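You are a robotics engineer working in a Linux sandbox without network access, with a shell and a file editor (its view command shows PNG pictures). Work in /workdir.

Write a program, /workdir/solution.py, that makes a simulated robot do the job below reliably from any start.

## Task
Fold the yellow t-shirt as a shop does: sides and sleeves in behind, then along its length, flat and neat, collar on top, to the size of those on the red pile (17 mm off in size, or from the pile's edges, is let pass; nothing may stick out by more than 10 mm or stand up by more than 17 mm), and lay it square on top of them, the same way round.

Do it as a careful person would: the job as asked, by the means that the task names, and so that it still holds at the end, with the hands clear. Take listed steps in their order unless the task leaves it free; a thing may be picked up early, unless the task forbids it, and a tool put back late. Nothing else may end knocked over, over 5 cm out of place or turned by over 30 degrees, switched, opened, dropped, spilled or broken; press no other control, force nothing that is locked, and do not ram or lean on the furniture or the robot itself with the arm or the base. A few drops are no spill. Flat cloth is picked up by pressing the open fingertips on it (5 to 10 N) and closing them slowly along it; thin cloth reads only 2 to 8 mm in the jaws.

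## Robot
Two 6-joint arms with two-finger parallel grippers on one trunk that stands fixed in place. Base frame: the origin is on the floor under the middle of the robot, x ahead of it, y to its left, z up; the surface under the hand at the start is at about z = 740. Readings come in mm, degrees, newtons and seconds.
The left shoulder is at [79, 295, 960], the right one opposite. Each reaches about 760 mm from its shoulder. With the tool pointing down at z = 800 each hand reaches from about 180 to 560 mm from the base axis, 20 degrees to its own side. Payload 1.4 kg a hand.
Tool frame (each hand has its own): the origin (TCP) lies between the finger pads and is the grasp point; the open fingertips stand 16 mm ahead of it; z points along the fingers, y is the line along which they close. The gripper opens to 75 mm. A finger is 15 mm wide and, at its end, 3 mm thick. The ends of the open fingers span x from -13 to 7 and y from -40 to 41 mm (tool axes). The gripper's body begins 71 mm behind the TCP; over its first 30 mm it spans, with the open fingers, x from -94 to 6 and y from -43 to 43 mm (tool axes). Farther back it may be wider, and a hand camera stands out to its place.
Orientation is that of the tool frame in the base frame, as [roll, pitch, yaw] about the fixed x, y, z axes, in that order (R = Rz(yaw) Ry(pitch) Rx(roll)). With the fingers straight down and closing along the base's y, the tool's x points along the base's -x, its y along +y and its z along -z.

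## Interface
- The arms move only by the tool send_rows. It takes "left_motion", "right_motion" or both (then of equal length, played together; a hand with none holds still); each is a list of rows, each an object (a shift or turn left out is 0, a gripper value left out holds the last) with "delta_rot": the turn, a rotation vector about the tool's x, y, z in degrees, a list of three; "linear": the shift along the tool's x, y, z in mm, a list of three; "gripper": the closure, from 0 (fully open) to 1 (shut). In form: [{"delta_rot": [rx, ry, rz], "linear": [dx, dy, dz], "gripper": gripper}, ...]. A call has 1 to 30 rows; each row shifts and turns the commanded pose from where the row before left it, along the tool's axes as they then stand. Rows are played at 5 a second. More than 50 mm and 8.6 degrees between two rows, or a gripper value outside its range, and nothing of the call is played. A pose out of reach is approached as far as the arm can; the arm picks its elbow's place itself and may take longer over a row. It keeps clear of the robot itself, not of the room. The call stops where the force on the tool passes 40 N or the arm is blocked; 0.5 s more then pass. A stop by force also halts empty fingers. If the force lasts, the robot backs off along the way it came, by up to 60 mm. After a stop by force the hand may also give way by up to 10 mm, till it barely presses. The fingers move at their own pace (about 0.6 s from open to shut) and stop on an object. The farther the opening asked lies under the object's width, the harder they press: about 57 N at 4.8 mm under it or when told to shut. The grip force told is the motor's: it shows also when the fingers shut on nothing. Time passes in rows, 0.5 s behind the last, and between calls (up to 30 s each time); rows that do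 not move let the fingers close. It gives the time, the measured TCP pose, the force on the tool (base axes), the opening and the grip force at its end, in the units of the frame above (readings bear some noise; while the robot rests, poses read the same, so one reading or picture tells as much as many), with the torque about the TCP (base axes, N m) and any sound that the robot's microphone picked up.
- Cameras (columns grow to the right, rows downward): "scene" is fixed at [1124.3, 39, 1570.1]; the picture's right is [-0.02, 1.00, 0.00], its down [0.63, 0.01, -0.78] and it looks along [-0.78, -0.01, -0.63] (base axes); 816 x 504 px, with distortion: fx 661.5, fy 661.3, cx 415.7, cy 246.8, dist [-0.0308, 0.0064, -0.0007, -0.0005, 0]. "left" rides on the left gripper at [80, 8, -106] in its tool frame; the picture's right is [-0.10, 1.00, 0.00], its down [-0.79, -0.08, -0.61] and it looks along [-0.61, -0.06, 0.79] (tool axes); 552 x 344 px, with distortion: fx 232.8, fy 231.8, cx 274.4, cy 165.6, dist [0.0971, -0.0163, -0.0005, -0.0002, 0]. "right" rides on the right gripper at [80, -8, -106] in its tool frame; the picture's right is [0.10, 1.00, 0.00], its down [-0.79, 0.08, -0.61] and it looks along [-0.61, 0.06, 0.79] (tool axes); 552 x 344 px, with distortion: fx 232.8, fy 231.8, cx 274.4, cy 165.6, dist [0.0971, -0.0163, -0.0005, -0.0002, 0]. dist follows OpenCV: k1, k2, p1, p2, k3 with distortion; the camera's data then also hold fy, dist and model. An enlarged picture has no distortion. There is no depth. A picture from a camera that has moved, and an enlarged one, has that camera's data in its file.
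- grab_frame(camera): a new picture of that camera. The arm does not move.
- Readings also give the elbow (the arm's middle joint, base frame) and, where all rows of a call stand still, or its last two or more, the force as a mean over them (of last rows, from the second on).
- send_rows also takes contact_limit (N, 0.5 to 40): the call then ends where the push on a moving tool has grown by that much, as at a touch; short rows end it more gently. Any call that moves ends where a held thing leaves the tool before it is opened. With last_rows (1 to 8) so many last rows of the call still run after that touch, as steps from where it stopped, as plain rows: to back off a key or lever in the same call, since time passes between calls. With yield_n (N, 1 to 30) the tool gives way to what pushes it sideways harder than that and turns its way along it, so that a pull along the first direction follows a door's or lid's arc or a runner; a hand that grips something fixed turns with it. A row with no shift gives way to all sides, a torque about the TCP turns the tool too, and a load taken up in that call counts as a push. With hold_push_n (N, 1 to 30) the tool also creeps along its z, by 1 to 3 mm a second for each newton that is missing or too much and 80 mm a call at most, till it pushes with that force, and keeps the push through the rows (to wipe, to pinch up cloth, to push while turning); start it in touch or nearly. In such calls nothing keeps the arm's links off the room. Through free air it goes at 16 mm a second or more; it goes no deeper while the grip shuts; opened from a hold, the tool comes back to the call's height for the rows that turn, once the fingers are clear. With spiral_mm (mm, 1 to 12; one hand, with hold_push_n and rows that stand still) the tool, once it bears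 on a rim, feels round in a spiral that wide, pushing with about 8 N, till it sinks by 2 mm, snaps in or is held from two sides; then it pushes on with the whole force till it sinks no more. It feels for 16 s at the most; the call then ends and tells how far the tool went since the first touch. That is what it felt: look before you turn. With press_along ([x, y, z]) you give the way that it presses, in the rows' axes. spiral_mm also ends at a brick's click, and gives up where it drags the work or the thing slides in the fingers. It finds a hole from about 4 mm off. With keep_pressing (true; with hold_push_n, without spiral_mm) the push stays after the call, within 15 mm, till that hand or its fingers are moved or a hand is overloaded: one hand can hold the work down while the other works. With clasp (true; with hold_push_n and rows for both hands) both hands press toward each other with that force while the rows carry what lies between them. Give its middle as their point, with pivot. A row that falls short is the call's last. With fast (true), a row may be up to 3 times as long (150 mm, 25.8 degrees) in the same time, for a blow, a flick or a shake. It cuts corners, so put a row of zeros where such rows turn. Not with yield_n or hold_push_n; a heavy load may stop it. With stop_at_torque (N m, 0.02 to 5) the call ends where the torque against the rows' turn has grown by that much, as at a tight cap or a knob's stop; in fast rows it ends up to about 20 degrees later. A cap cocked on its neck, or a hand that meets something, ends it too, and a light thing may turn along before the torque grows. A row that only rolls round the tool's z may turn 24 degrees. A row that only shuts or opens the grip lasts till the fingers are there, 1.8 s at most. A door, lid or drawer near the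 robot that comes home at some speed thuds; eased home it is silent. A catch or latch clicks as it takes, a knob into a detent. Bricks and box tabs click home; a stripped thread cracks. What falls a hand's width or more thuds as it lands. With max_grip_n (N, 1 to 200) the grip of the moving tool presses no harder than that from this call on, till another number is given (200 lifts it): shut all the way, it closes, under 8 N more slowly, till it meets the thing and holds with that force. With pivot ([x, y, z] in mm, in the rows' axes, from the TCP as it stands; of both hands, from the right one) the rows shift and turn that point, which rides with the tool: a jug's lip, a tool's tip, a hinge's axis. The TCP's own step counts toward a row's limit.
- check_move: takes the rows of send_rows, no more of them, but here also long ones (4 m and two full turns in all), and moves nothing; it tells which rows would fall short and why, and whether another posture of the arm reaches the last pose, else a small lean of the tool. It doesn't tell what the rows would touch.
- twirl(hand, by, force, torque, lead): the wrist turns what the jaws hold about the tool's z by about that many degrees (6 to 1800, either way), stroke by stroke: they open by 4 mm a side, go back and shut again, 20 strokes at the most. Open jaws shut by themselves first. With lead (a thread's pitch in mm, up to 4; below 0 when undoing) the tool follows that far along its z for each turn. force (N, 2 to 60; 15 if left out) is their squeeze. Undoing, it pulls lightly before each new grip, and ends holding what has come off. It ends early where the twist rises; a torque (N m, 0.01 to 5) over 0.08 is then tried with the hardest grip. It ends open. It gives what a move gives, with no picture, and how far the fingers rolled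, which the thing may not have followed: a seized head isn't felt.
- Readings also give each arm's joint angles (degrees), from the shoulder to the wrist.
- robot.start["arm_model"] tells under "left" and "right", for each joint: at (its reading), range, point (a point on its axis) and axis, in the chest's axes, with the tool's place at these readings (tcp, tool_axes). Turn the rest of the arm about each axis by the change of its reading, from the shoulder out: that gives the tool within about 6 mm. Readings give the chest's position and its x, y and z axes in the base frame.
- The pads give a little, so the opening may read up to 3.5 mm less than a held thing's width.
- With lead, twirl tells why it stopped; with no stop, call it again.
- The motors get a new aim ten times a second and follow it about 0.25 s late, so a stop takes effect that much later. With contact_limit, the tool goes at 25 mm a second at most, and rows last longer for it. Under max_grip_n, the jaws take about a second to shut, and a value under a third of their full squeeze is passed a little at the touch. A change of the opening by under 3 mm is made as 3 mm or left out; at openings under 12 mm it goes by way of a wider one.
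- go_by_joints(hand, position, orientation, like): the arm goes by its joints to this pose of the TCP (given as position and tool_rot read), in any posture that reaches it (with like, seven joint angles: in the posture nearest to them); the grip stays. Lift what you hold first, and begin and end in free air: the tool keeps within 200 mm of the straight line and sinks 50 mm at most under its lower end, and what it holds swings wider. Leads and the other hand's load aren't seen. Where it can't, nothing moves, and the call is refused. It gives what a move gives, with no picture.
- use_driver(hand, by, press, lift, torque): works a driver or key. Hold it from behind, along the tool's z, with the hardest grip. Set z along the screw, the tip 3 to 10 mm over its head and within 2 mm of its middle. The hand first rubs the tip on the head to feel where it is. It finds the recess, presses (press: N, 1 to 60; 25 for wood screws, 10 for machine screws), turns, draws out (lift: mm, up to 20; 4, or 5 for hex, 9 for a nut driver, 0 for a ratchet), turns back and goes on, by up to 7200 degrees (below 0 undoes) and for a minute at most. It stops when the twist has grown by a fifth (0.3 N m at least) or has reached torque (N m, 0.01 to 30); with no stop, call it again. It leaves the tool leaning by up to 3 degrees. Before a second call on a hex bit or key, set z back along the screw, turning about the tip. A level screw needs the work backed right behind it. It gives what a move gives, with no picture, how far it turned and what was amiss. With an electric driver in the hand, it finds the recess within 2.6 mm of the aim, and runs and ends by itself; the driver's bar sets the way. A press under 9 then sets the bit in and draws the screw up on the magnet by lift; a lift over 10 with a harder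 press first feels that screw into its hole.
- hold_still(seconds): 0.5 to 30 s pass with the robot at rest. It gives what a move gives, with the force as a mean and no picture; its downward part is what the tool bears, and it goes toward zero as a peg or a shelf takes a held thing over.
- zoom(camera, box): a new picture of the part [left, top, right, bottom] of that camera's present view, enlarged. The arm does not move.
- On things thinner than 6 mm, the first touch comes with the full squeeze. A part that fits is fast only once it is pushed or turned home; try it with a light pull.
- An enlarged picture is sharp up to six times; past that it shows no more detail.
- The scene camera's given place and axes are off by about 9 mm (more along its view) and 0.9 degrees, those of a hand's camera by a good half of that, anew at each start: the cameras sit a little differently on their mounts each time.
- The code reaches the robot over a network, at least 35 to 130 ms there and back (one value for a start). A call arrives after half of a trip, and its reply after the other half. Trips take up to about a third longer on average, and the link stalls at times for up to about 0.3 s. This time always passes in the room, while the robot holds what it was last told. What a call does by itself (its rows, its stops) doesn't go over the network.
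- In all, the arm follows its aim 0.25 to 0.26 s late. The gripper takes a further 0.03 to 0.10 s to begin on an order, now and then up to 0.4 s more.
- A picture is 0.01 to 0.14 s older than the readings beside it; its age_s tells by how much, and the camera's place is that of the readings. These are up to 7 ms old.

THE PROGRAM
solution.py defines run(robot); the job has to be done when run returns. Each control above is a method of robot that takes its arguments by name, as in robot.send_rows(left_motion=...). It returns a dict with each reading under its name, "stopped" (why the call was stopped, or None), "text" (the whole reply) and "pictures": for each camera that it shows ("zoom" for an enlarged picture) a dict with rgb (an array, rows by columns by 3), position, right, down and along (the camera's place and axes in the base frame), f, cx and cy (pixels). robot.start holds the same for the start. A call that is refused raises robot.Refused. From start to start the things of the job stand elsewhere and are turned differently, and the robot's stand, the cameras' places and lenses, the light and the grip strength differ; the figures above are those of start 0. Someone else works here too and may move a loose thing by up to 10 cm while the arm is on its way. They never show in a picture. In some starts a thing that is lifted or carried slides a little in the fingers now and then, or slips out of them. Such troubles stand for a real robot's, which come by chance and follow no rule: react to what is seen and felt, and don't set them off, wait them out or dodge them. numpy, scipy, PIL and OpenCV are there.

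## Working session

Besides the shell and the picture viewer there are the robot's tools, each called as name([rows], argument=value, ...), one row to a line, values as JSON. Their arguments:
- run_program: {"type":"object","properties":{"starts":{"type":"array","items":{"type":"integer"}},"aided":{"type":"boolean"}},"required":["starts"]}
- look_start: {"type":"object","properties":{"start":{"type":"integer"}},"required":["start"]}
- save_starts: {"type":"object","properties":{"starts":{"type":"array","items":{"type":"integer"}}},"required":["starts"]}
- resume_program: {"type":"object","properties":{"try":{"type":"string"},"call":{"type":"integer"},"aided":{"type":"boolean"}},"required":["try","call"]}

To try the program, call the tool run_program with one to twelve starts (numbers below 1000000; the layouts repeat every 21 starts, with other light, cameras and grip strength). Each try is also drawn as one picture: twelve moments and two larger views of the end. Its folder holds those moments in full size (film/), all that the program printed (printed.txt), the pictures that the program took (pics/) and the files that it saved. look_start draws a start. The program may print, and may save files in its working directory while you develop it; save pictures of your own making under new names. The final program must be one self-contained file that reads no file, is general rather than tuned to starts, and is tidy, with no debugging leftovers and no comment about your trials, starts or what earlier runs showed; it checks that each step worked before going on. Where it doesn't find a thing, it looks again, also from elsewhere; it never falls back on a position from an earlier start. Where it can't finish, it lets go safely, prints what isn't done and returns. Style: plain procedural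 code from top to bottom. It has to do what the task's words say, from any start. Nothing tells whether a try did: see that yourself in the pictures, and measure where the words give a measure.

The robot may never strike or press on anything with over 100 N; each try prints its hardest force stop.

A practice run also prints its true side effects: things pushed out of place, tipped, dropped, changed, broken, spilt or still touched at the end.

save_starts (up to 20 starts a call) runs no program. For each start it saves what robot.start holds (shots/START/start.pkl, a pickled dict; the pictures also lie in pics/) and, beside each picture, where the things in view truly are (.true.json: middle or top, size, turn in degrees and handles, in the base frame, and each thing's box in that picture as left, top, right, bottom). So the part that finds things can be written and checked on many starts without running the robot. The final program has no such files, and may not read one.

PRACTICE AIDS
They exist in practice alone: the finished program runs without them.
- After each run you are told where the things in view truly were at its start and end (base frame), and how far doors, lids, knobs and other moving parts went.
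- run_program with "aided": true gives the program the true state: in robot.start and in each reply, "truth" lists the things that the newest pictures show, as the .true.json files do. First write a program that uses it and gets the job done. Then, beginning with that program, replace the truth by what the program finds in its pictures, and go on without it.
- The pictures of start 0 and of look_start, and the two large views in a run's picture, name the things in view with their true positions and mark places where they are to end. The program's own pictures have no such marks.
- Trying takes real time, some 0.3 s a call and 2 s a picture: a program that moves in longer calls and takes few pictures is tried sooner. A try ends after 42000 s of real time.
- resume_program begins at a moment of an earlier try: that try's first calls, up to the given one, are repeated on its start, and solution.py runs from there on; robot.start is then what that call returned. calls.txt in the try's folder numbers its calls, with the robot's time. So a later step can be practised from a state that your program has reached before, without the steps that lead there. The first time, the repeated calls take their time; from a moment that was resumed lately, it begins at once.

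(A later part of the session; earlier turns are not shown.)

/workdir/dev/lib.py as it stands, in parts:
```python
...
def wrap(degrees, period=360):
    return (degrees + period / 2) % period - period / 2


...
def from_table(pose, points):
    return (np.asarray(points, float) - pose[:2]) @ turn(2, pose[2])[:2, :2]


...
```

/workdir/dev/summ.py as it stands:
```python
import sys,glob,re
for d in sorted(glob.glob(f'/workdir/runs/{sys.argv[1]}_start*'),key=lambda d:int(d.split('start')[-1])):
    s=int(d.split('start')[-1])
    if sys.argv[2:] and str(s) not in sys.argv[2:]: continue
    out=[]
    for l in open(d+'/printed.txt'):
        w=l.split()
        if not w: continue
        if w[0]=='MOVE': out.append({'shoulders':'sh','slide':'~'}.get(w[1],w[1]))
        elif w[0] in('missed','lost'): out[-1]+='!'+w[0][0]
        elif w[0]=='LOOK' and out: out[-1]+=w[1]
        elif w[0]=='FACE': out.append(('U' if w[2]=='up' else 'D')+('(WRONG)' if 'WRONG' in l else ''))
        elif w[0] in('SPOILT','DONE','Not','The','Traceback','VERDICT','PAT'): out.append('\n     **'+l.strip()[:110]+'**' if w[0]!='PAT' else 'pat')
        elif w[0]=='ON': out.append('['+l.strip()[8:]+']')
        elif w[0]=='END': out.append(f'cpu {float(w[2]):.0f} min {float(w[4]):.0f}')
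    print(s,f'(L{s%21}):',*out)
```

View /workdir/view/a.png

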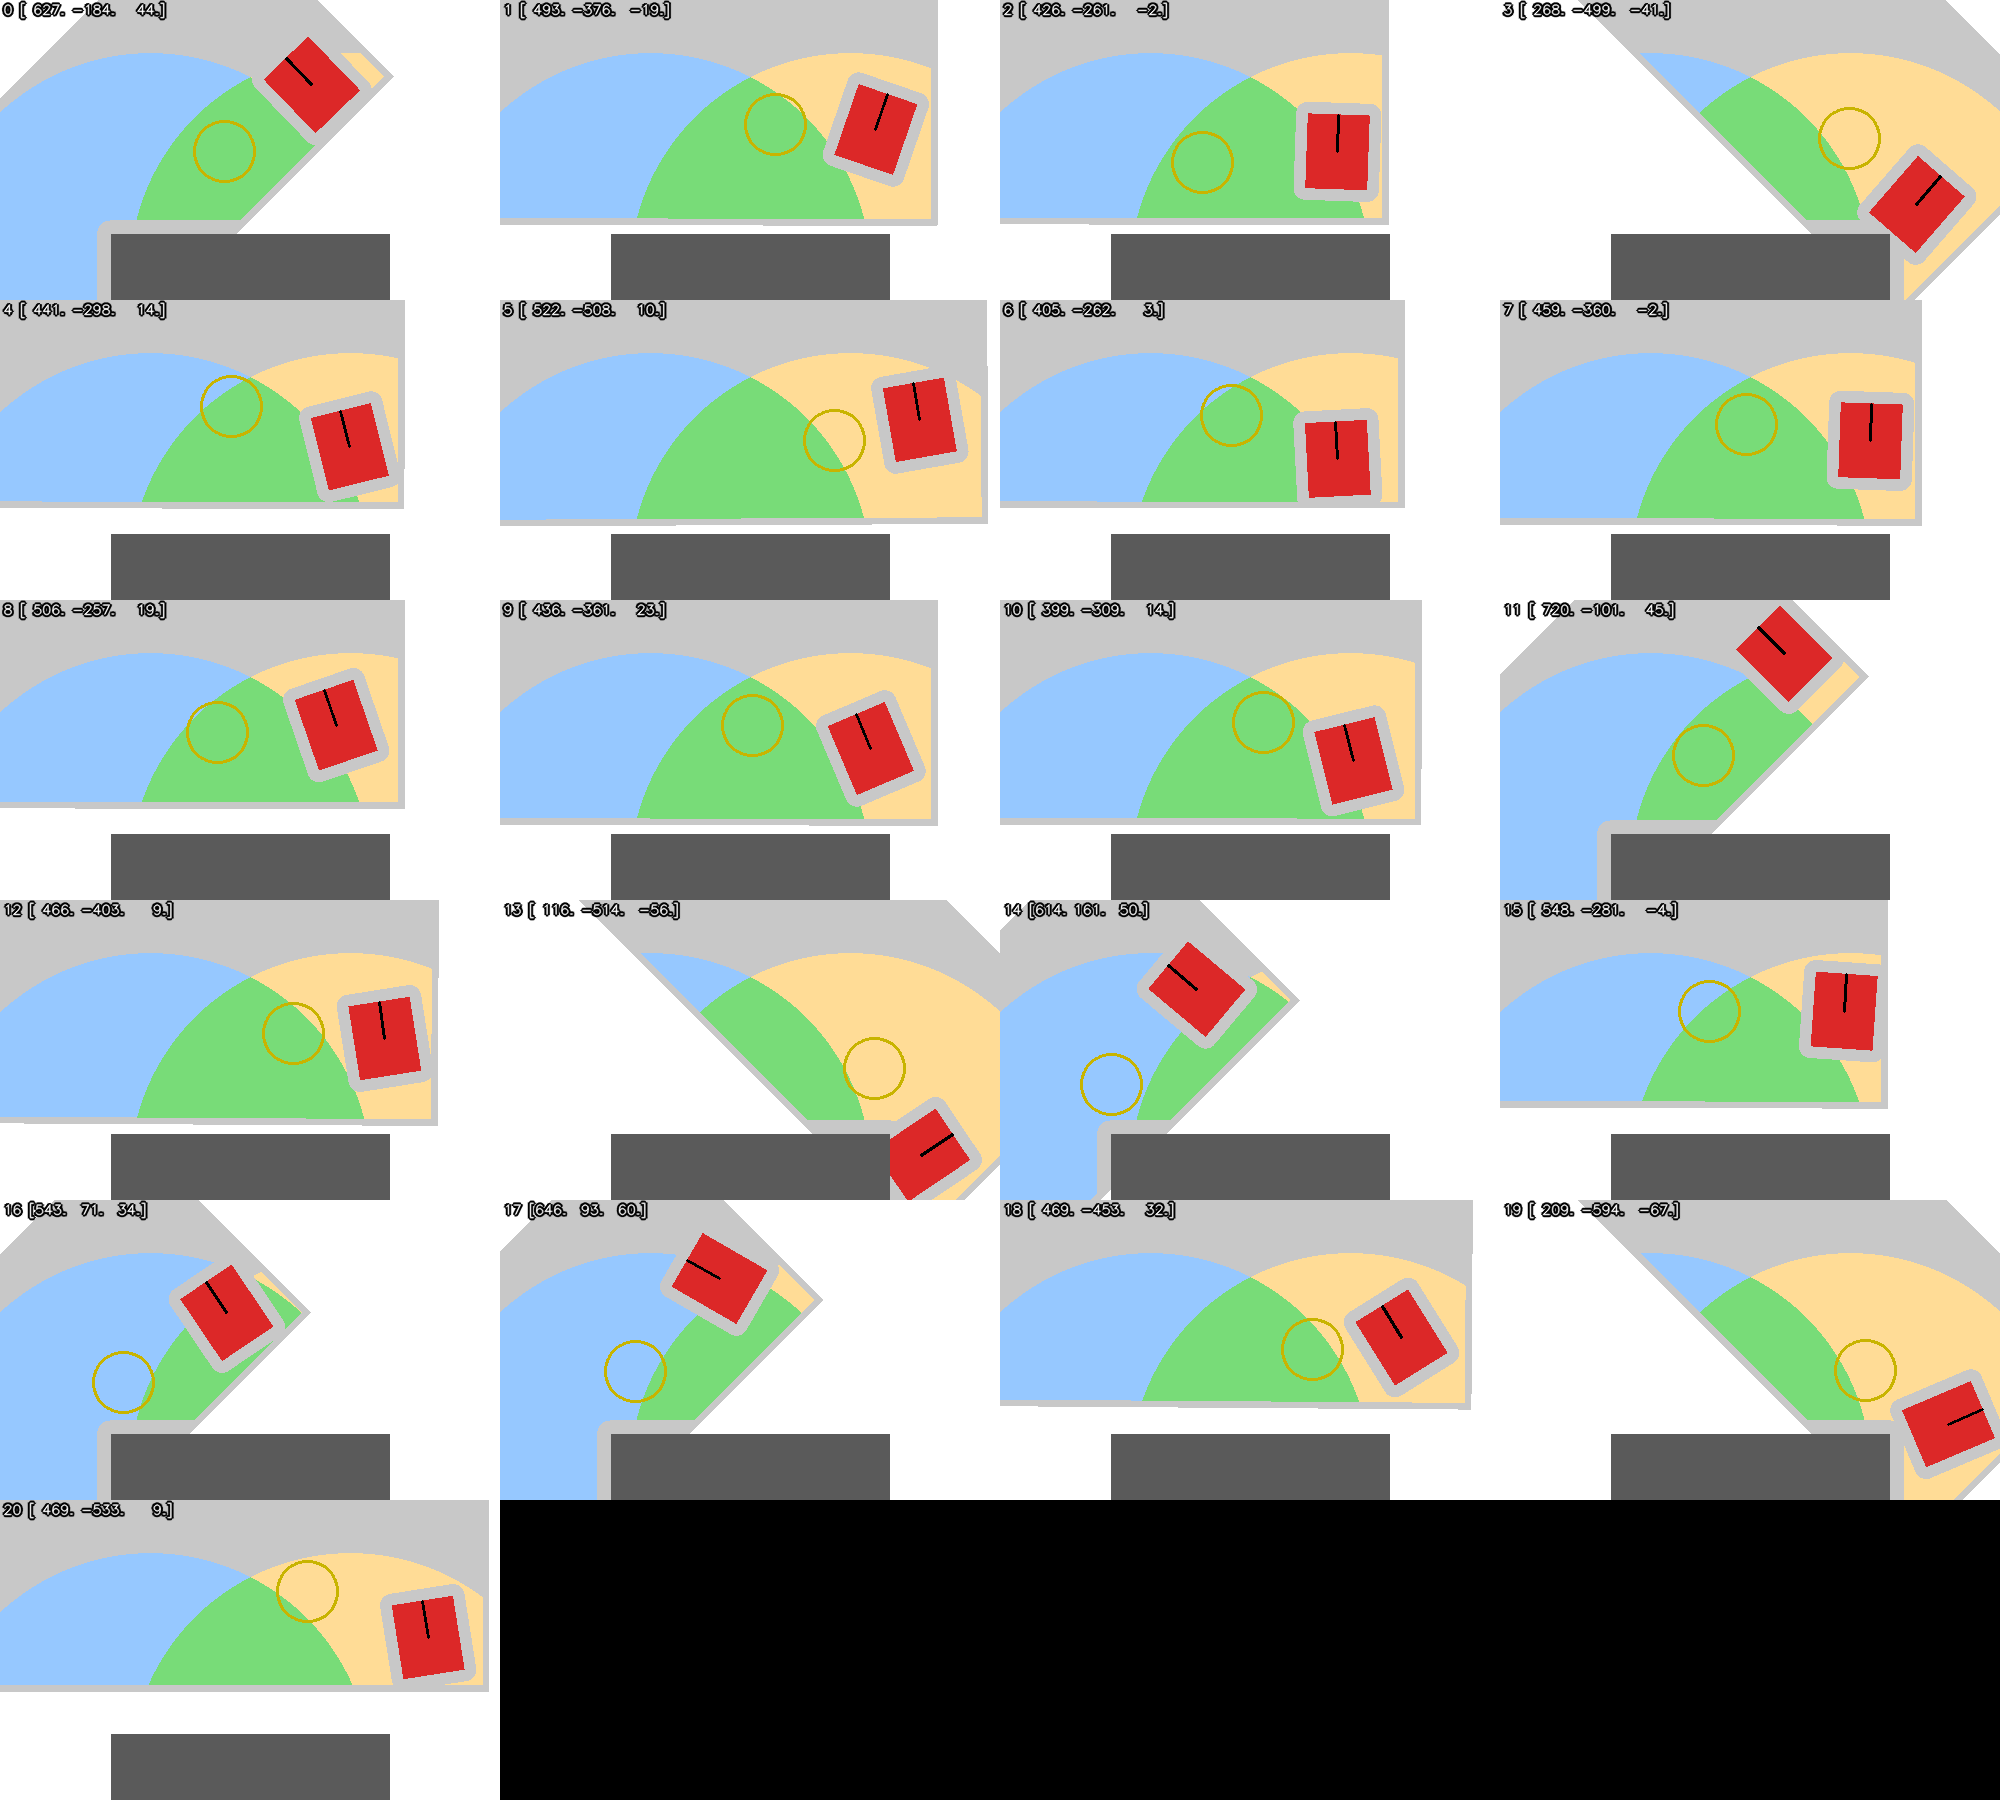

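```bash
cd /workdir/dev; python3 summ.py 031 53 59 61 76; grep -v "^neck\|^hem\|^one side\|edge pts\|^   got\|^   laid\|^   trim" ../runs/031_start61/printed.txt | cut -c1-210 | sed -n 1,110p
```

```text
53 (L11): line#62 ends#77 U sh#92 D side#117 side#134 side#150 ~#161 ~#172 ~#183 length#202 ~#213 tow#226 [[  2.9 -11.2] turn -1.9 size [227.3 218.8] off 15.1] nudge#238 [[-12.3  -4.3] turn 3.0 size [227.7 213.3] off 18.0] pat pat pat pat pat pat#251 [[-10.1  -5.2] turn 4.6 size [228.3 212.9] off 19.1] pat pat#258 [[-10.3  -4.7] turn 4.7 size [227.2 213.2] off 19.3] nudge#270 [[-10.6  -1.6] turn 3.0 size [227.5 211.7] off 16.3] pat#280 [[-10.5   0.4] turn 12.5 size [241.3 212.6] off 36.4] U 
     **VERDICT size [16.8 23.5] corners [-28.   35.8 -39.1 -16.5   7.  -35.   18.1  17.4] out 18.3 red 0** 
     **SPOILT it is not of the pile's size it is not square on the pile cloth sticks out cloth stands up**#293 line#305 line#317 ends#329 hem#341 hem#359 U sh#377 D hem#391 D sh#409 D tug#423 
     **Not done: dev time limit** cpu 238 min 143
59 (L17): line#65 ends#80 hem ~#102 U sh ~#121 D hem ~#143 U sh ~#165 D tug#183 D ~#197 ~#211 side#234 ~#245 side#268 length#287 ~#298 tow#310 [[  2.3 -17.9] turn -5.0 size [212.7 190.7] off 27.6] nudge#322 [[ 1.8 -9. ] turn 1.0 size [220.2 198.5] off 10.9] nudge#334 [[ 3. -8.] turn 2.6 size [221.  202.3] off 13.1] nudge#346 [[ 3.2 -4.2] turn 0.5 size [217.3 206.7] off 5.1] pat pat pat pat pat pat pat pat#374 [[ 3.3 -3.6] turn 2.8 size [223.5 207.7] off 9.1] nudge#386 [[ 1.7 -1.9] turn -1.7 size [218.6 207.2] off 5.3] pat pat pat pat#408 
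     **Not done: dev time limit** cpu 237 min 140
61 (L19): line#62 ends#74 hem#86 D sh#100 D ~#117 
     **SPOILT the shirt no longer lies flat**#127 D tug#142 D side#164 
     **SPOILT a side is not folded in straight**#174 D sh#193 D sh#211 D sh#229 D line#244 ends#256 hem#271 U sh#286 hem#298 D tug#313 D tug#328 D side#354 
     **SPOILT a side is not folded in straight**#364 line#376 
     **Not done: dev time limit** cpu 229 min 122
76 (L13): line#65 ends#77 line#89 ends#101 U cuffs#116 hem#128 U sh#142 hem#154 D tug!l#169 D side#195 side#212 side#228 ~#239 ~#250 length!l#266 
     **SPOILT the sides are not folded in to the pile's width**#273 line#285 line#303 ends#315 line#327 
     **Not done: dev time limit** cpu 206 min 122
namespace(alone=0, first=1)
wall start 20:53:14
  #1 send_rows t=2.2 real=6/6 L [630.8, 222.5, 981.9] F[7.1, -2.7, 4.0] w75.2 R [629.9, -216.2, 981.4] F[-9.9, -2.7, -4.0] w75.2 
  #4 send_rows t=3.9 real=4/15 L [237.9, 199.2, 1034.3] F[-0.4, 1.8, -0.9] w75.2 R [237.8, -201.6, 1037.8] F[-1.9, 0.2, 0.9] w75.2 
  #7 send_rows t=5.5 real=4/22 L [299.9, 105.6, 1079.5] F[-3.9, 0.1, -2.8] w75.2 R [303.4, -106.9, 1077.5] F[-3.9, 0.9, -2.8] w75.2 
  #10 send_rows t=7.2 real=5/31 L [257.5, 101.3, 1200.4] F[-0.9, -0.2, -4.2] w75.2 R [259.0, -104.3, 1201.1] F[2.0, 0.0, 3.3] w75.2 
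  #13 send_rows t=9.7 real=6/41 L [314.3, 438.8, 949.8] F[-1.2, 0.5, 1.3] w75.2 R [311.0, -442.3, 946.6] F[-1.0, -0.4, 2.3] w75.2 
  #16 send_rows t=12.2 real=6/50 L [546.8, 250.7, 967.4] F[-7.1, -0.9, -2.5] w75.2 R [546.0, -247.4, 967.4] F[-6.8, -0.1, -2.0] w75.2 
  #19 send_rows t=14.0 real=5/59 L [424.4, 161.7, 1296.1] F[2.3, -0.9, 3.6] w75.2 R [430.3, -155.2, 1297.0] F[-2.0, -1.1, -5.5] w75.2 
  #22 send_rows t=15.7 real=4/66 L [501.7, 148.8, 979.8] F[-1.1, 0.8, 0.0] w75.2 R [497.6, -143.3, 984.1] F[5.4, 1.8, 2.5] w75.2 
  #25 send_rows t=18.2 real=8/77 L [583.7, 512.4, 1209.0] F[6.4, 3.7, 5.2] w75.2 R [585.2, -510.9, 1206.5] F[-2.5, 1.5, -3.4] w75.2 
  #28 send_rows t=20.6 real=7/88 L [230.7, 635.7, 971.2] F[-0.8, -0.8, -0.4] w75.2 R [229.9, -645.1, 971.6] F[2.0, -1.1, 1.7] w75.2 
  #31 send_rows t=23.7 real=8/99 L [354.5, 181.3, 1099.4] F[-2.6, 1.9, -5.2] w75.2 R [442.5, -309.6, 1128.7] F[-1.3, -1.3, -1.4] w75.2 
  #35 send_rows t=26.9 real=7/114 L [402.7, 123.7, 1107.8] F[-0.5, 0.8, 0.2] w75.2 R [244.5, -486.7, 1012.0] F[4.1, -0.3, 1.9] w75.2 
  #38 send_rows t=29.4 real=7/125 L [344.5, 93.7, 1185.4] F[1.6, 0.3, 0.5] w75.2 R [239.7, -676.3, 1107.3] F[-2.2, 5.4, -4.1] w75.2 
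PILE [ 210.2 -591.9  -68.8] [224.8 186.3] [([209.0, -594.0, 771.0], -157.0), ([214.0, -587.0, 750.0], -160.0)]
  #41 send_rows t=34.6 real=14/146 L [354.0, 178.3, 1098.5] F[2.9, -1.9, 3.5] w75.2 R [442.2, -309.4, 1128.8] F[3.2, 0.8, 1.4] w75.2 
  #45 send_rows t=39.5 real=13/167 L [345.8, 92.0, 1186.3] F[1.4, -0.1, 2.4] w75.2 R [359.5, -315.7, 1224.5] F[0.9, 0.3, 0.4] w75.2 
  #48 send_rows t=43.6 real=13/184 L [245.1, 87.6, 1122.0] F[-3.1, -2.0, -2.9] w75.2 R [386.6, -285.0, 1237.7] F[-1.3, -1.4, -2.1] w75.2 
LOOK #50 after heap t=3min area 32304 views 7 {'centre': [371.0, -346.0, 773.0], 'top_z': 857.0} 
MOVE line strain 0.2 cost 0.0 [580.   60.   73.7] right [ 430.6 -257.4  741.3]->[580.   60.  755.1] jaws [56.  52.7] lean [10. 30.] 
  #51 send_rows t=47.8 real=11/201 L [207.8, 501.3, 1077.6] F[-0.4, -2.0, -3.9] w36.0 R [431.3, -256.3, 885.8] F[0.1, -0.4, 1.3] w36.0 
  #52 send_rows t=50.5 real=135/337 L [207.9, 501.3, 1077.6] F[-0.5, 0.1, -0.9] w36.0 R [426.1, -259.5, 761.5] F[-0.1, -1.4, 7.0] w7.6 
  #53 send_rows t=55.9 real=314/650 L [207.9, 501.4, 1077.9] F[0.3, -0.4, -0.4] w36.0 R [573.0, 56.3, 791.0] F[-7.1, -4.2, 1.5] w4.8 
  #55 send_rows t=58.0 real=86/745 L [207.9, 501.4, 1077.9] F[0.9, 1.4, -0.1] w36.0 R [553.4, 50.2, 926.8] F[0.4, 0.2, -1.9] w32.0 
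  #56 send_rows t=61.2 real=8/754 L [507.4, 84.0, 1145.9] F[3.1, -2.4, 3.7] w75.2 R [425.9, -123.2, 1147.0] F[-2.0, -3.3, -3.3] w75.2 
  #60 send_rows t=66.0 real=13/773 L [465.6, 99.1, 1077.1] F[-6.6, -1.4, -3.2] w75.2 R [479.0, -162.8, 1231.0] F[2.6, 1.8, 3.2] w75.2 
LOOK #62 after line t=13min area 50420 views 5 {'centre': [528.0, -111.0, 759.0], 'top_z': 798.0} 
MOVE ends strain 0.8 cost 1.5 [ 680.  -160.     6.2] left [557.   64.4 743.4]->[655.9  63.7 755.1] jaws [113.5 158.4] lean [28. 30.] right [ 511.2 -262.2  741.4]->[ 704.1 -383.7  755.1] jaws [101.7 155. ] lean 
  #63 send_rows t=70.3 real=11/788 L [552.4, 65.7, 882.6] F[-7.7, 4.9, -1.4] w36.0 R [512.8, -259.8, 883.6] F[5.5, 0.8, 1.3] w36.0 
  #64 send_rows t=73.6 real=149/937 L [552.6, 61.1, 759.1] F[-1.9, 0.9, 7.9] w3.6 R [509.3, -257.6, 760.1] F[-0.5, 1.3, 6.7] w4.0 
  #65 send_rows t=77.9 real=390/1327 L [649.4, 44.2, 782.8] F[-6.2, -2.0, 0.9] w3.6 R [702.0, -353.7, 786.5] F[-11.1, 2.9, 2.9] w3.6 
  #67 send_rows t=79.9 real=102/1439 L [628.8, 76.5, 910.9] F[6.6, -2.6, 0.0] w32.4 R [681.8, -380.7, 930.0] F[-3.3, 0.7, -1.6] w31.6 
  #68 send_rows t=83.4 real=9/1448 L [469.3, 171.3, 1214.9] F[-4.7, 4.4, -8.1] w75.2 R [391.3, -276.8, 1297.0] F[0.7, -0.4, 2.9] w74.4 
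  #72 send_rows t=85.9 real=4/1457 L [531.6, 133.8, 1193.0] F[2.5, -1.9, 2.8] w75.2 R [591.9, -313.3, 1242.6] F[-4.5, 1.1, -3.6] w74.4 
LOOK #74 after ends t=24min area 62836 views 5 {'centre': [655.0, -164.0, 752.0], 'top_z': 781.0} 
MOVE hem strain 3.4 cost 11.3 [ 700.  -160.    21.2] left [662.  48. 745.]->[647.7 -24.8 755.2] jaws [ 89.5 151.1] lean [44. 45.] right [ 544.  -138.   741.4]->[ 752.3 -295.2  755.2] jaws [ 139.5 -179.8] lean [
  #75 send_rows t=90.8 real=9/1470 L [626.0, 49.1, 881.7] F[-10.0, 7.0, -1.1] w36.0 R [545.1, -130.9, 887.8] F[7.7, 2.5, 1.2] w35.6 
  #76 send_rows t=94.5 real=100/1570 L [654.0, 41.5, 760.2] F[0.1, -0.7, 8.0] w6.4 R [547.1, -133.2, 760.9] F[0.3, 0.2, 5.4] w3.2 
  #77 send_rows t=100.8 real=219/1789 L [639.1, -21.5, 773.8] F[0.6, -1.5, 0.9] w4.4 R [738.5, -291.2, 791.3] F[6.6, 0.8, -1.2] w3.2 
  #79 send_rows t=103.1 real=45/1840 L [667.3, -8.0, 905.9] F[2.8, -0.8, -2.2] w31.6 R [734.6, -288.4, 946.6] F[5.5, 1.0, 0.7] w32.0 
  #80 send_rows t=107.4 real=17/1857 L [506.0, 79.4, 1143.2] F[4.9, -2.9, 3.8] w75.2 R [408.6, -378.6, 1113.4] F[0.2, 0.0, -0.1] w75.2 
  #84 send_rows t=112.1 real=10/1873 L [339.3, 171.5, 1181.5] F[-0.5, 2.6, -2.6] w75.2 R [425.2, -239.9, 1227.4] F[0.3, -1.6, -1.4] w75.2 
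LOOK #86 after hem t=31min area 127232 views 5 {'centre': [567.0, -196.0, 746.0], 'top_z': 771.0} 
FACE truly down score 0.004  ('neck', array([-6.4, -2.6]))
flat? [464.5   8.6 118.8] gaps body 46 yoke -99
flat? [452.   -6.  121.7] gaps body 48 yoke 36
shoulders at -65.08 158.60000000000002 [[ -65.7  155.5]
 [ -82.7 -150.9]]
MOVE shoulders strain 2.9 cost 10.9 [ 340.  -300.   193.7] right [ 359.  -199.2  741.4]->[ 378.4 -458.   755.2] jaws [110.8 166.9] lean [10.  0.] left [602.2 -12.  744.7]->[ 301.6 -142.   755.2] jaws [ 90.8 132
  #89 send_rows t=117.0 real=8/1890 L [569.8, -10.6, 874.6] F[-6.4, 5.5, -2.0] w36.0 R [359.9, -195.1, 885.5] F[-3.7, 0.0, 0.2] w36.0 
  #90 send_rows t=120.2 real=61/1951 L [592.4, -14.7, 759.3] F[0.3, -1.0, 7.5] w3.2 R [356.3, -196.1, 760.6] F[0.8, 0.0, 4.9] w3.6 
  #91 send_rows t=126.2 real=154/2105 L [309.9, -142.4, 774.9] F[0.9, -1.8, 1.1] w3.2 R [376.4, -459.4, 776.6] F[0.3, 1.4, 0.6] w3.2 
  #93 send_rows t=128.5 real=41/2150 L [291.6, -153.1, 910.5] F[7.4, -7.5, 1.4] w32.0 R [355.3, -466.0, 916.0] F[-1.7, 0.0, -1.1] w32.0 
  #94 send_rows t=131.7 real=9/2159 L [246.8, 85.1, 1118.5] F[3.9, -1.0, 3.0] w74.8 R [471.9, -323.7, 1175.0] F[-2.8, 2.4, -3.3] w75.2 
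  #98 send_rows t=136.7 real=12/2178 L [473.5, 123.7, 1174.1] F[-1.1, 0.7, 0.2] w74.8 R [395.4, -376.5, 1185.9] F[-1.4, -1.4, -0.5] w75.2 
LOOK #100 after shoulders t=36min area 136992 views 5 {'centre': [464.0, -260.0, 745.0], 'top_z': 779.0} 
  #101 send_rows t=139.2 real=5/2187 L [473.5, 123.7, 1173.9] F[0.0, 0.6, 0.0] w74.8 R [362.3, -339.1, 1157.4] F[1.2, 2.9, 0.1] w75.2 
FACE truly down score 0.008  ('neck', array([-8.8,  1.5]))
flat? [ 266.6 -313.2 -166.3] gaps body 8 yoke -99
flat? [ 265.1 -306.1 -167.4] gaps body 9 yoke 6
sleeves [array([-114.3,  233.3]), array([-123.7, -190.6])] neck [ -3.4 -10.7]
try at [ 265.1 -306.1 -167.4] handicap 0 strain 3.0 rough 24.1
make way [ 265.1 -306.1 -167.4] -> [ 281.4 -384.2  216.2] share 1 totals [5.6 5.7 5.7 5.8 6.  6.  6. ]
MOVE slide strain 0.9 cost 2.1 [ 281.4 -384.2 -143.8] left [ 508.4 -138.9  748.2]->[ 437.8 -133.7  747.4] jaws [42.6 66.2] lean [35.  27.5] right [ 391.8 -322.8  744.8]->[ 404.3 -348.9  744.8] jaws [72.6 96.2] 
  #104 send_rows t=150.9 real=28/2228 L [493.4, -113.5, 885.1] F[7.0, -5.4, 1.0] w74.8 R [392.9, -325.3, 885.9] F[-0.5, 0.0, 0.3] w75.2 
  #105 send_rows t=153.3 real=42/2270 L [430.4, -134.4, 761.5] F[-1.5, 4.2, 4.5] w74.8 R [413.1, -359.0, 761.0] F[-1.9, 1.2, 1.2] w75.2 
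   slid left [-3.6 -1.3 -5. ] w74.8 right [ 6.1 -6.6 -3.3] w75.2 
  #107 send_rows t=154.6 real=27/2301 L [432.4, -137.4, 870.7] F[-0.3, -0.1, -0.7] w74.8 R [414.7, -359.4, 874.0] F[-0.6, 0.7, -1.1] w75.2 
  #108 send_rows t=156.2 real=4/2305 L [243.0, 83.1, 1125.1] F[1.1, -0.8, 2.6] w74.8 R [334.2, -393.0, 1168.9] F[-1.1, -0.4, -2.6] w75.2 
  #112 send_rows t=160.1 real=9/2320 L [502.1, 81.4, 1145.1] F[-3.3, 2.1, -3.2] w74.8 R [469.0, -321.4, 1175.2] F[-3.7, 2.8, -4.2] w75.2 
  #115 send_rows t=164.9 real=11/2335 L [305.3, 251.8, 1206.4] F[0.6, -0.4, -0.7] w74.8 R [442.5, -418.8, 1120.8] F[-0.4, -0.6, 0.2] w75.2 
LOOK #117 after slide t=39min area 130928 views 7 {'centre': [447.0, -262.0, 746.0], 'top_z': 780.0} 
flat? [ 261.9 -383.4 -147.8] gaps body 46 yoke 46
SPOILT the shirt no longer lies flat
  #118 send_rows t=168.7 real=8/2349 L [314.5, 185.7, 1147.9] F[-3.3, -0.1, -4.6] w74.8 R [343.4, -249.7, 1052.1] F[1.0, 1.4, 0.0] w75.2 
  #122 send_rows t=173.3 real=13/2367 L [501.9, 80.3, 1144.6] F[-4.0, 1.0, -2.7] w74.8 R [391.7, -280.0, 1287.2] F[0.8, 0.0, 0.8] w75.2 
  #125 send_rows t=177.9 real=12/2382 L [245.7, 87.1, 1118.5] F[-2.7, 0.4, -2.9] w74.8 R [441.4, -418.5, 1122.3] F[4.5, -0.8, 3.7] w75.2 
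LOOK #127 after slide t=40min area 130084 views 7 {'centre': [447.0, -262.0, 746.0], 'top_z': 780.0} 
  #128 send_rows t=180.8 real=6/2393 L [245.6, 86.9, 1118.5] F[-0.5, 0.4, -0.1] w74.8 R [361.9, -336.6, 1158.0] F[0.7, -1.2, 1.2] w75.2 
FACE truly down score 0.008  ('neck', array([-7.1, -0.7]))
flat? [ 261.  -384.1 -148. ] gaps body 4 yoke -99
tug? strain 2.8 [-37.3 -36.2]
solution.py:2299: RuntimeWarning: invalid value encountered in arccos
  print('MOVE',DEV.last,'strain %.1f'%move.strain,'cost %.1f'%getattr(move,'cost',0),getattr(move,'lay',getattr(move,'goal','')),*[f"{h} {t[0]}->{t[1]} jaws {bearing(T[:,:,1])} lean {np.degrees(np.arccos(-T[:,2
MOVE tug strain 2.8 cost 0.0  right [ 318.  -396.   737.1]->[ 304.1 -421.3  749.1] jaws [16.6 17.3] lean [nan 15.] left [ 268.  -258.   741.6]->[ 219.3 -301.5  749.1] jaws [16.6 22.4] lean [40.  52.9] 
  #131 send_rows t=184.7 real=10/2406 L [266.1, -251.9, 883.7] F[-1.2, 0.1, 1.8] w30.0 R [316.4, -408.6, 881.2] F[3.1, -1.2, 1.7] w30.0 
  #132 send_rows t=187.9 real=58/2465 L [266.0, -250.2, 762.0] F[0.0, 0.7, 9.9] w3.2 R [317.4, -410.5, 759.1] F[-1.2, 1.3, 7.4] w3.2 
  #133 send_rows t=189.9 real=42/2507 L [229.0, -291.3, 769.7] F[-0.2, 1.2, 0.4] w2.8 R [305.1, -438.4, 767.8] F[-0.7, -0.8, 0.5] w2.8 
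  #135 send_rows t=192.3 real=47/2557 L [268.8, -136.7, 910.2] F[3.3, -3.7, 0.1] w31.6 R [305.9, -436.4, 904.1] F[-0.2, 0.7, -2.3] w32.0 
  #136 send_rows t=194.8 real=6/2564 L [244.5, 88.5, 1118.6] F[0.6, -1.4, -0.7] w75.2 R [409.0, -376.8, 1115.5] F[0.1, -0.3, -0.7] w74.4 
  #140 send_rows t=199.1 real=10/2579 L [462.9, 98.8, 1076.7] F[4.7, -1.2, 1.5] w75.2 R [404.7, -346.4, 1102.1] F[0.5, -0.7, 0.2] w74.4 
LOOK #142 after tug t=43min area 140444 views 5 {'centre': [412.0, -277.0, 745.0], 'top_z': 772.0} 
FACE truly down score 0.008  ('neck', array([-8.6, -2.5]))
flat? [ 238.5 -382.5 -149.7] gaps body 7 yoke -99
flat? [ 236.5 -378.8 -150.1] gaps body 9 yoke 8
sleeves [array([-117.5,  237.6]), array([-131.7, -207.1])] neck [-2.5 -0.7]
try at [ 236.5 -378.8 -150.1] handicap 0 strain 3.6 rough 2.8
MOVE side strain 3.6 cost 0.0  left [ 258.  -144.   743.1]->[ 336.2 -280.3  762.1] jaws [129.8 120.3] lean [25.  48.4] right [516.  -48.  743.4]->[ 557.3 -120.   762.1] jaws [149.8 158.4] lean [28.  24.8] 
  #145 send_rows t=202.8 real=6/2595 L [266.8, -136.4, 880.5] F[3.9, -3.5, 0.6] w26.4 R [488.8, -74.7, 896.3] F[-3.5, -1.4, 0.0] w26.0 
  #146 send_rows t=205.6 real=47/2642 L [269.7, -141.9, 761.6] F[0.4, -1.2, 8.4] w3.6 R [505.9, -49.3, 766.3] F[-3.9, -1.0, 6.2] w2.8 
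  #147 send_rows t=208.0 real=68/2710 L [347.5, -264.0, 779.3] F[-6.1, 7.8, 2.2] w3.2 R [547.3, -121.9, 787.4] F[3.3, 1.6, 0.2] w2.8 
   beyond [33.8  2.8] opposite None
  #151 send_rows t=209.2 real=33/2756 L [357.0, -287.5, 779.8] F[-7.8, 9.0, 1.6] w3.2 R [568.9, -157.2, 788.9] F[-4.3, -1.7, -0.1] w2.8 
   beyond [-9.9  9.2] opposite None
  #154 send_rows t=210.2 real=24/2787 L [359.3, -291.4, 779.4] F[-4.4, 6.5, 1.4] w3.2 R [557.7, -144.6, 780.4] F[6.4, 2.2, -0.9] w2.8 
   beyond [-4.6  4.4] opposite None
  #157 send_rows t=212.3 real=54/2848 L [368.5, -191.6, 931.6] F[4.1, -3.6, -0.2] w32.4 R [569.7, -163.8, 927.4] F[-9.1, -1.9, -2.3] w32.0 
  #158 send_rows t=214.2 real=9/2857 L [278.3, 115.9, 1080.4] F[-3.9, -1.0, -2.2] w75.2 R [399.1, -345.8, 1104.0] F[1.2, -0.3, 2.1] w75.2 
  #162 send_rows t=218.5 real=11/2873 L [244.8, 86.3, 1119.8] F[1.0, 0.8, 0.9] w75.2 R [470.5, -321.6, 1176.0] F[3.6, -3.0, 3.3] w75.2 
```

```bash
cd /workdir/dev; cat > t_towfit.py <<'E'
import glob,re
from lib import *
num=lambda l:[float(x) for x in re.findall(r'-?\d+\.\d*',l)]
R=[]
for d in sorted(glob.glob('/workdir/runs/0[23][0-9]_start*')):
    if int(d.split('/')[-1][:3])<29: continue
    L=open(d+'/printed.txt').read().split('\n'); tow=None
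    for i,l in enumerate(L):
        if l.startswith('PILE'): pile=np.array(num(l)[:3])
        if l.startswith('MOVE tow'): tow=num(l); got=None
        if tow and l.startswith('   got'): got=num(l)
        if tow and l.startswith('   trimmed'): tr=num(l)
        if l.startswith('FOLDED') and not tow: before=np.array(num(l)[:5])
        if l.startswith('ON PILE') and tow:
            v=num(l); g=from_table(before[:3],np.array(tow[2:4])+got[:2]); rel=from_table(pile,before[:2]); e=from_table(pile,np.array(tow[5:7])+tr[:2])
            row=[*rel,wrap(before[2]-pile[2]),*g,*e,wrap(tow[8]-before[2]-90,180),wrap(tow[9]-pile[2]-90,180),*before[3:5],*v[:5],got[-1]]
            print(d[-11:],' '.join('%6.1f'%x for x in row)); R.append(row); tow=None
R=np.array(R); np.save('/tmp/tow.npy',R)
print('            ahead  aside   turn  gripx  gripy   endx   endy  jaw0   jaw1   len   wid  | x y turn len wid  grip')
R=R[(R[:,-3]<240)&(R[:,-2]<215)&(R[:,9]<245)&(R[:,10]<205)]
slope=R[:,0]/R[:,1]
for name,y in (('x',R[:,11]),('y',R[:,12]),('turn',R[:,13])):
    print(name,'mean %.1f sd %.1f'%(y.mean(),y.std()))
    F={'slope':slope,'turn0':R[:,2],'gx':R[:,3],'gy':R[:,4],'aside':R[:,1],'jaw':R[:,8]-R[:,7],'len':R[:,9],'wid':R[:,10],'w':R[:,-1],'dx':R[:,5]-R[:,3],'dy':R[:,6]-R[:,4]}
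    res=[]
    for k in (1,2,3):
        out=[]
        for c in itertools.combinations(F,k):
            A=np.c_[np.ones(len(y)),np.array([F[n] for n in c]).T]; H=A@np.linalg.pinv(A); loo=(y-H@y)/(1-np.diag(H)); out.append((loo.std(),c,np.linalg.lstsq(A,y,rcond=None)[0]))
        for s,c,b in sorted(out,key=lambda o:o[0])[:2]: print('   %.1f'%s,c,[round(float(x),2) for x in b])
E
./py t_towfit.py
```

```text
029_start21  139.9  267.4   -4.2  -51.5  -76.2  -59.5  -80.7    0.0   -2.5  220.1  189.2  -10.9    1.4    5.7  218.8  195.8    7.4
029_start22   91.5  265.0    2.9  -31.8  -79.9  -45.1  -84.1    0.0   -2.6  218.3  188.8  -16.2    4.2    5.3  217.7  189.6    8.4
029_start29  194.7  268.9  -11.4  -60.9  -80.3  -67.4  -86.3    0.0    1.8  217.0  187.5  -18.8    7.3    8.7  217.2  191.7    5.0
029_start32   78.4  246.6   -3.4  -36.8  -76.1  -41.9  -81.1   -0.0    1.9  229.0  187.0  -12.0   -2.0    9.6  226.7  197.7    5.6
029_start32   95.4  246.9   -7.5  -42.8  -84.8  -46.9  -87.7    0.0    0.8  229.6  189.7   -4.6   -1.4    8.5  229.0  207.4    3.6
029_start39  362.7  293.8   -2.5  -79.0  -73.2  -97.6  -82.9    0.0    4.9  203.9  182.5   -8.1    9.5   10.6  239.1  193.8    3.2
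029_start51  289.3  313.9    5.6  -71.5  -81.9  -86.1  -88.3    0.0    7.5  208.0  192.7  -22.5   -1.7    7.7  222.7  196.6    5.5
030_start23  155.5  236.8   -5.3  -50.8  -80.4  -48.5  -80.0    0.0   -6.6  225.0  185.4   -8.7   -5.9   -2.6  223.3  189.1    8.4
030_start24  156.0  254.6    2.2  -40.0  -80.3  -42.4  -80.1    0.0   -5.6  231.9  182.5   -5.7   -9.9    5.5  229.3  185.5    7.8
030_start25  164.1  247.4    2.4  -45.4  -82.1  -38.0  -73.9   -1.7    2.8  211.1  181.1    2.7   -8.0    0.1  210.3  182.7    5.0
030_start25  161.5  247.1   -2.3  -48.5  -79.2  -48.0  -78.3    0.0    1.5  227.2  178.6    7.9  -22.3   -9.0  221.2  185.6    5.0
030_start27  259.4  250.0    0.7  -74.5  -85.4  -70.5  -83.6    0.0    2.1  229.1  180.7   -5.7  -21.3   -6.2  223.0  188.4    8.1
030_start28  203.4  275.8   -1.8  -45.3  -78.6  -45.4  -79.5    0.0   -4.2  229.3  181.8   -2.6   -3.5    8.7  237.3  192.3    4.6
030_start28  143.3  265.5   -1.9  -30.3  -79.2  -33.6  -74.9    0.0   -3.9  230.2  181.5    3.5   -8.7   -7.4  223.0  189.3    5.8
030_start31  239.4  265.7   -4.7  -61.5  -86.4  -64.6  -90.4    0.0   -5.0  219.2  203.2   -3.5   -8.5    1.7  218.4  210.3    6.8
030_start31  252.3  265.8   -1.1  -63.1  -81.9  -59.9  -83.3    0.0   -3.8  223.8  194.9   -3.5  -15.4   -5.1  219.0  197.8    7.1
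030_start42  165.4  253.0   -3.1  -47.7  -79.4  -46.1  -81.1   -0.0    2.0  245.9  190.1   -2.5    4.3    9.7  245.6  201.3    7.9
030_start42  147.8  266.7   -3.1  -30.2  -79.3  -35.7  -81.4    0.0   -3.0  206.6  190.6   -1.9   -1.3    0.4  219.0  205.0    5.5
030_start43  140.0  254.9    0.8  -37.5  -87.0  -35.9  -84.2    0.0   -2.4  230.4  195.9   -4.5   -5.9    1.1  223.2  200.4    6.2
030_start47  160.5  272.6    0.9  -48.5  -80.0  -48.8  -79.9    0.0   -2.8  228.5  187.5   -7.4   -7.1    6.0  227.3  197.0    8.8
030_start54  167.7  267.4   -0.5  -17.6  -45.6  -42.7  -85.9    0.4    4.7  230.5  215.8    6.2  -12.6   -0.6  219.9  197.4    8.5
031_start44  156.0  267.2   -3.0  -39.4  -82.4  -42.0  -82.9    0.0    2.3  220.3  194.3    9.3   -9.3   -2.9  221.9  196.3    5.8
031_start46  134.0  253.4   -4.5  -31.2  -92.4  -38.8  -89.6    0.0    0.5  214.6  200.1   17.9   -8.9   -7.2  228.1  212.2    8.0
031_start48  160.2  254.7   -0.8  -40.0  -83.0  -42.7  -79.7    0.0   -0.8  211.1  191.6    6.6    2.1    1.9  223.3  203.0    8.9
031_start49   84.9  261.0   -3.5  -19.7  -85.4  -29.0  -86.1    0.0   -5.0  217.5  194.6    0.9   -4.0   -6.0  224.2  206.1    4.7
031_start50  172.4  241.7   -3.1  -60.5  -84.4  -42.2  -78.9   -5.2    2.3  239.0  190.7    3.0  -10.7   -3.9  228.5  203.7    6.5
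031_start53   32.7  258.8   -7.2  -20.3  -86.6  -16.9  -86.8    0.0    1.3  234.2  197.6    2.9  -11.2   -1.9  227.3  218.8    6.0
031_start57   54.3  288.7   -1.4  -17.9  -71.7  -17.4  -75.6    0.0   -1.6  220.0  180.3   -8.6   -6.2   -1.3  219.0  189.4    6.6
031_start59  111.0  257.3  -10.4  -19.6  -80.7  -36.1  -81.0    0.0    6.3  207.8  186.6    2.3  -17.9   -5.0  212.7  190.7    7.1
            ahead  aside   turn  gripx  gripy   endx   endy  jaw0   jaw1   len   wid  | x y turn len wid  grip
x mean -3.5 sd 8.8
   7.3 ('dy',) [-2.23, 1.48]
   8.5 ('aside',) [59.54, -0.24]
   7.2 ('dx', 'dy') [-2.97, -0.34, 1.92]
   7.2 ('turn0', 'dy') [-3.7, -0.67, 1.6]
   6.6 ('slope', 'gx', 'dy') [1.45, 29.31, 0.49, 1.2]
   6.6 ('slope', 'gx', 'aside') [68.85, 45.65, 0.72, -0.26]
y mean -6.0 sd 7.7
   7.0 ('dy',) [-6.88, -1.05]
   7.7 ('dx',) [-7.47, -0.45]
   7.1 ('len', 'dy') [33.54, -0.18, -0.91]
   7.1 ('aside', 'dy') [-18.49, 0.04, -0.93]
   7.2 ('gy', 'len', 'dy') [45.09, 0.13, -0.19, -0.83]
   7.3 ('aside', 'len', 'dy') [32.05, 0.0, -0.18, -0.9]
turn mean 1.0 sd 6.0
   5.2 ('dy',) [0.16, -0.93]
   5.9 ('aside',) [-36.34, 0.14]
   5.2 ('turn0', 'dy') [0.81, 0.3, -0.99]
   5.3 ('gx', 'dy') [-2.01, -0.05, -0.88]
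   5.2 ('slope', 'gx', 'dy') [-1.55, -13.85, -0.23, -0.8]
   5.3 ('turn0', 'dx', 'dy') [1.0, 0.29, 0.09, -1.11]
```

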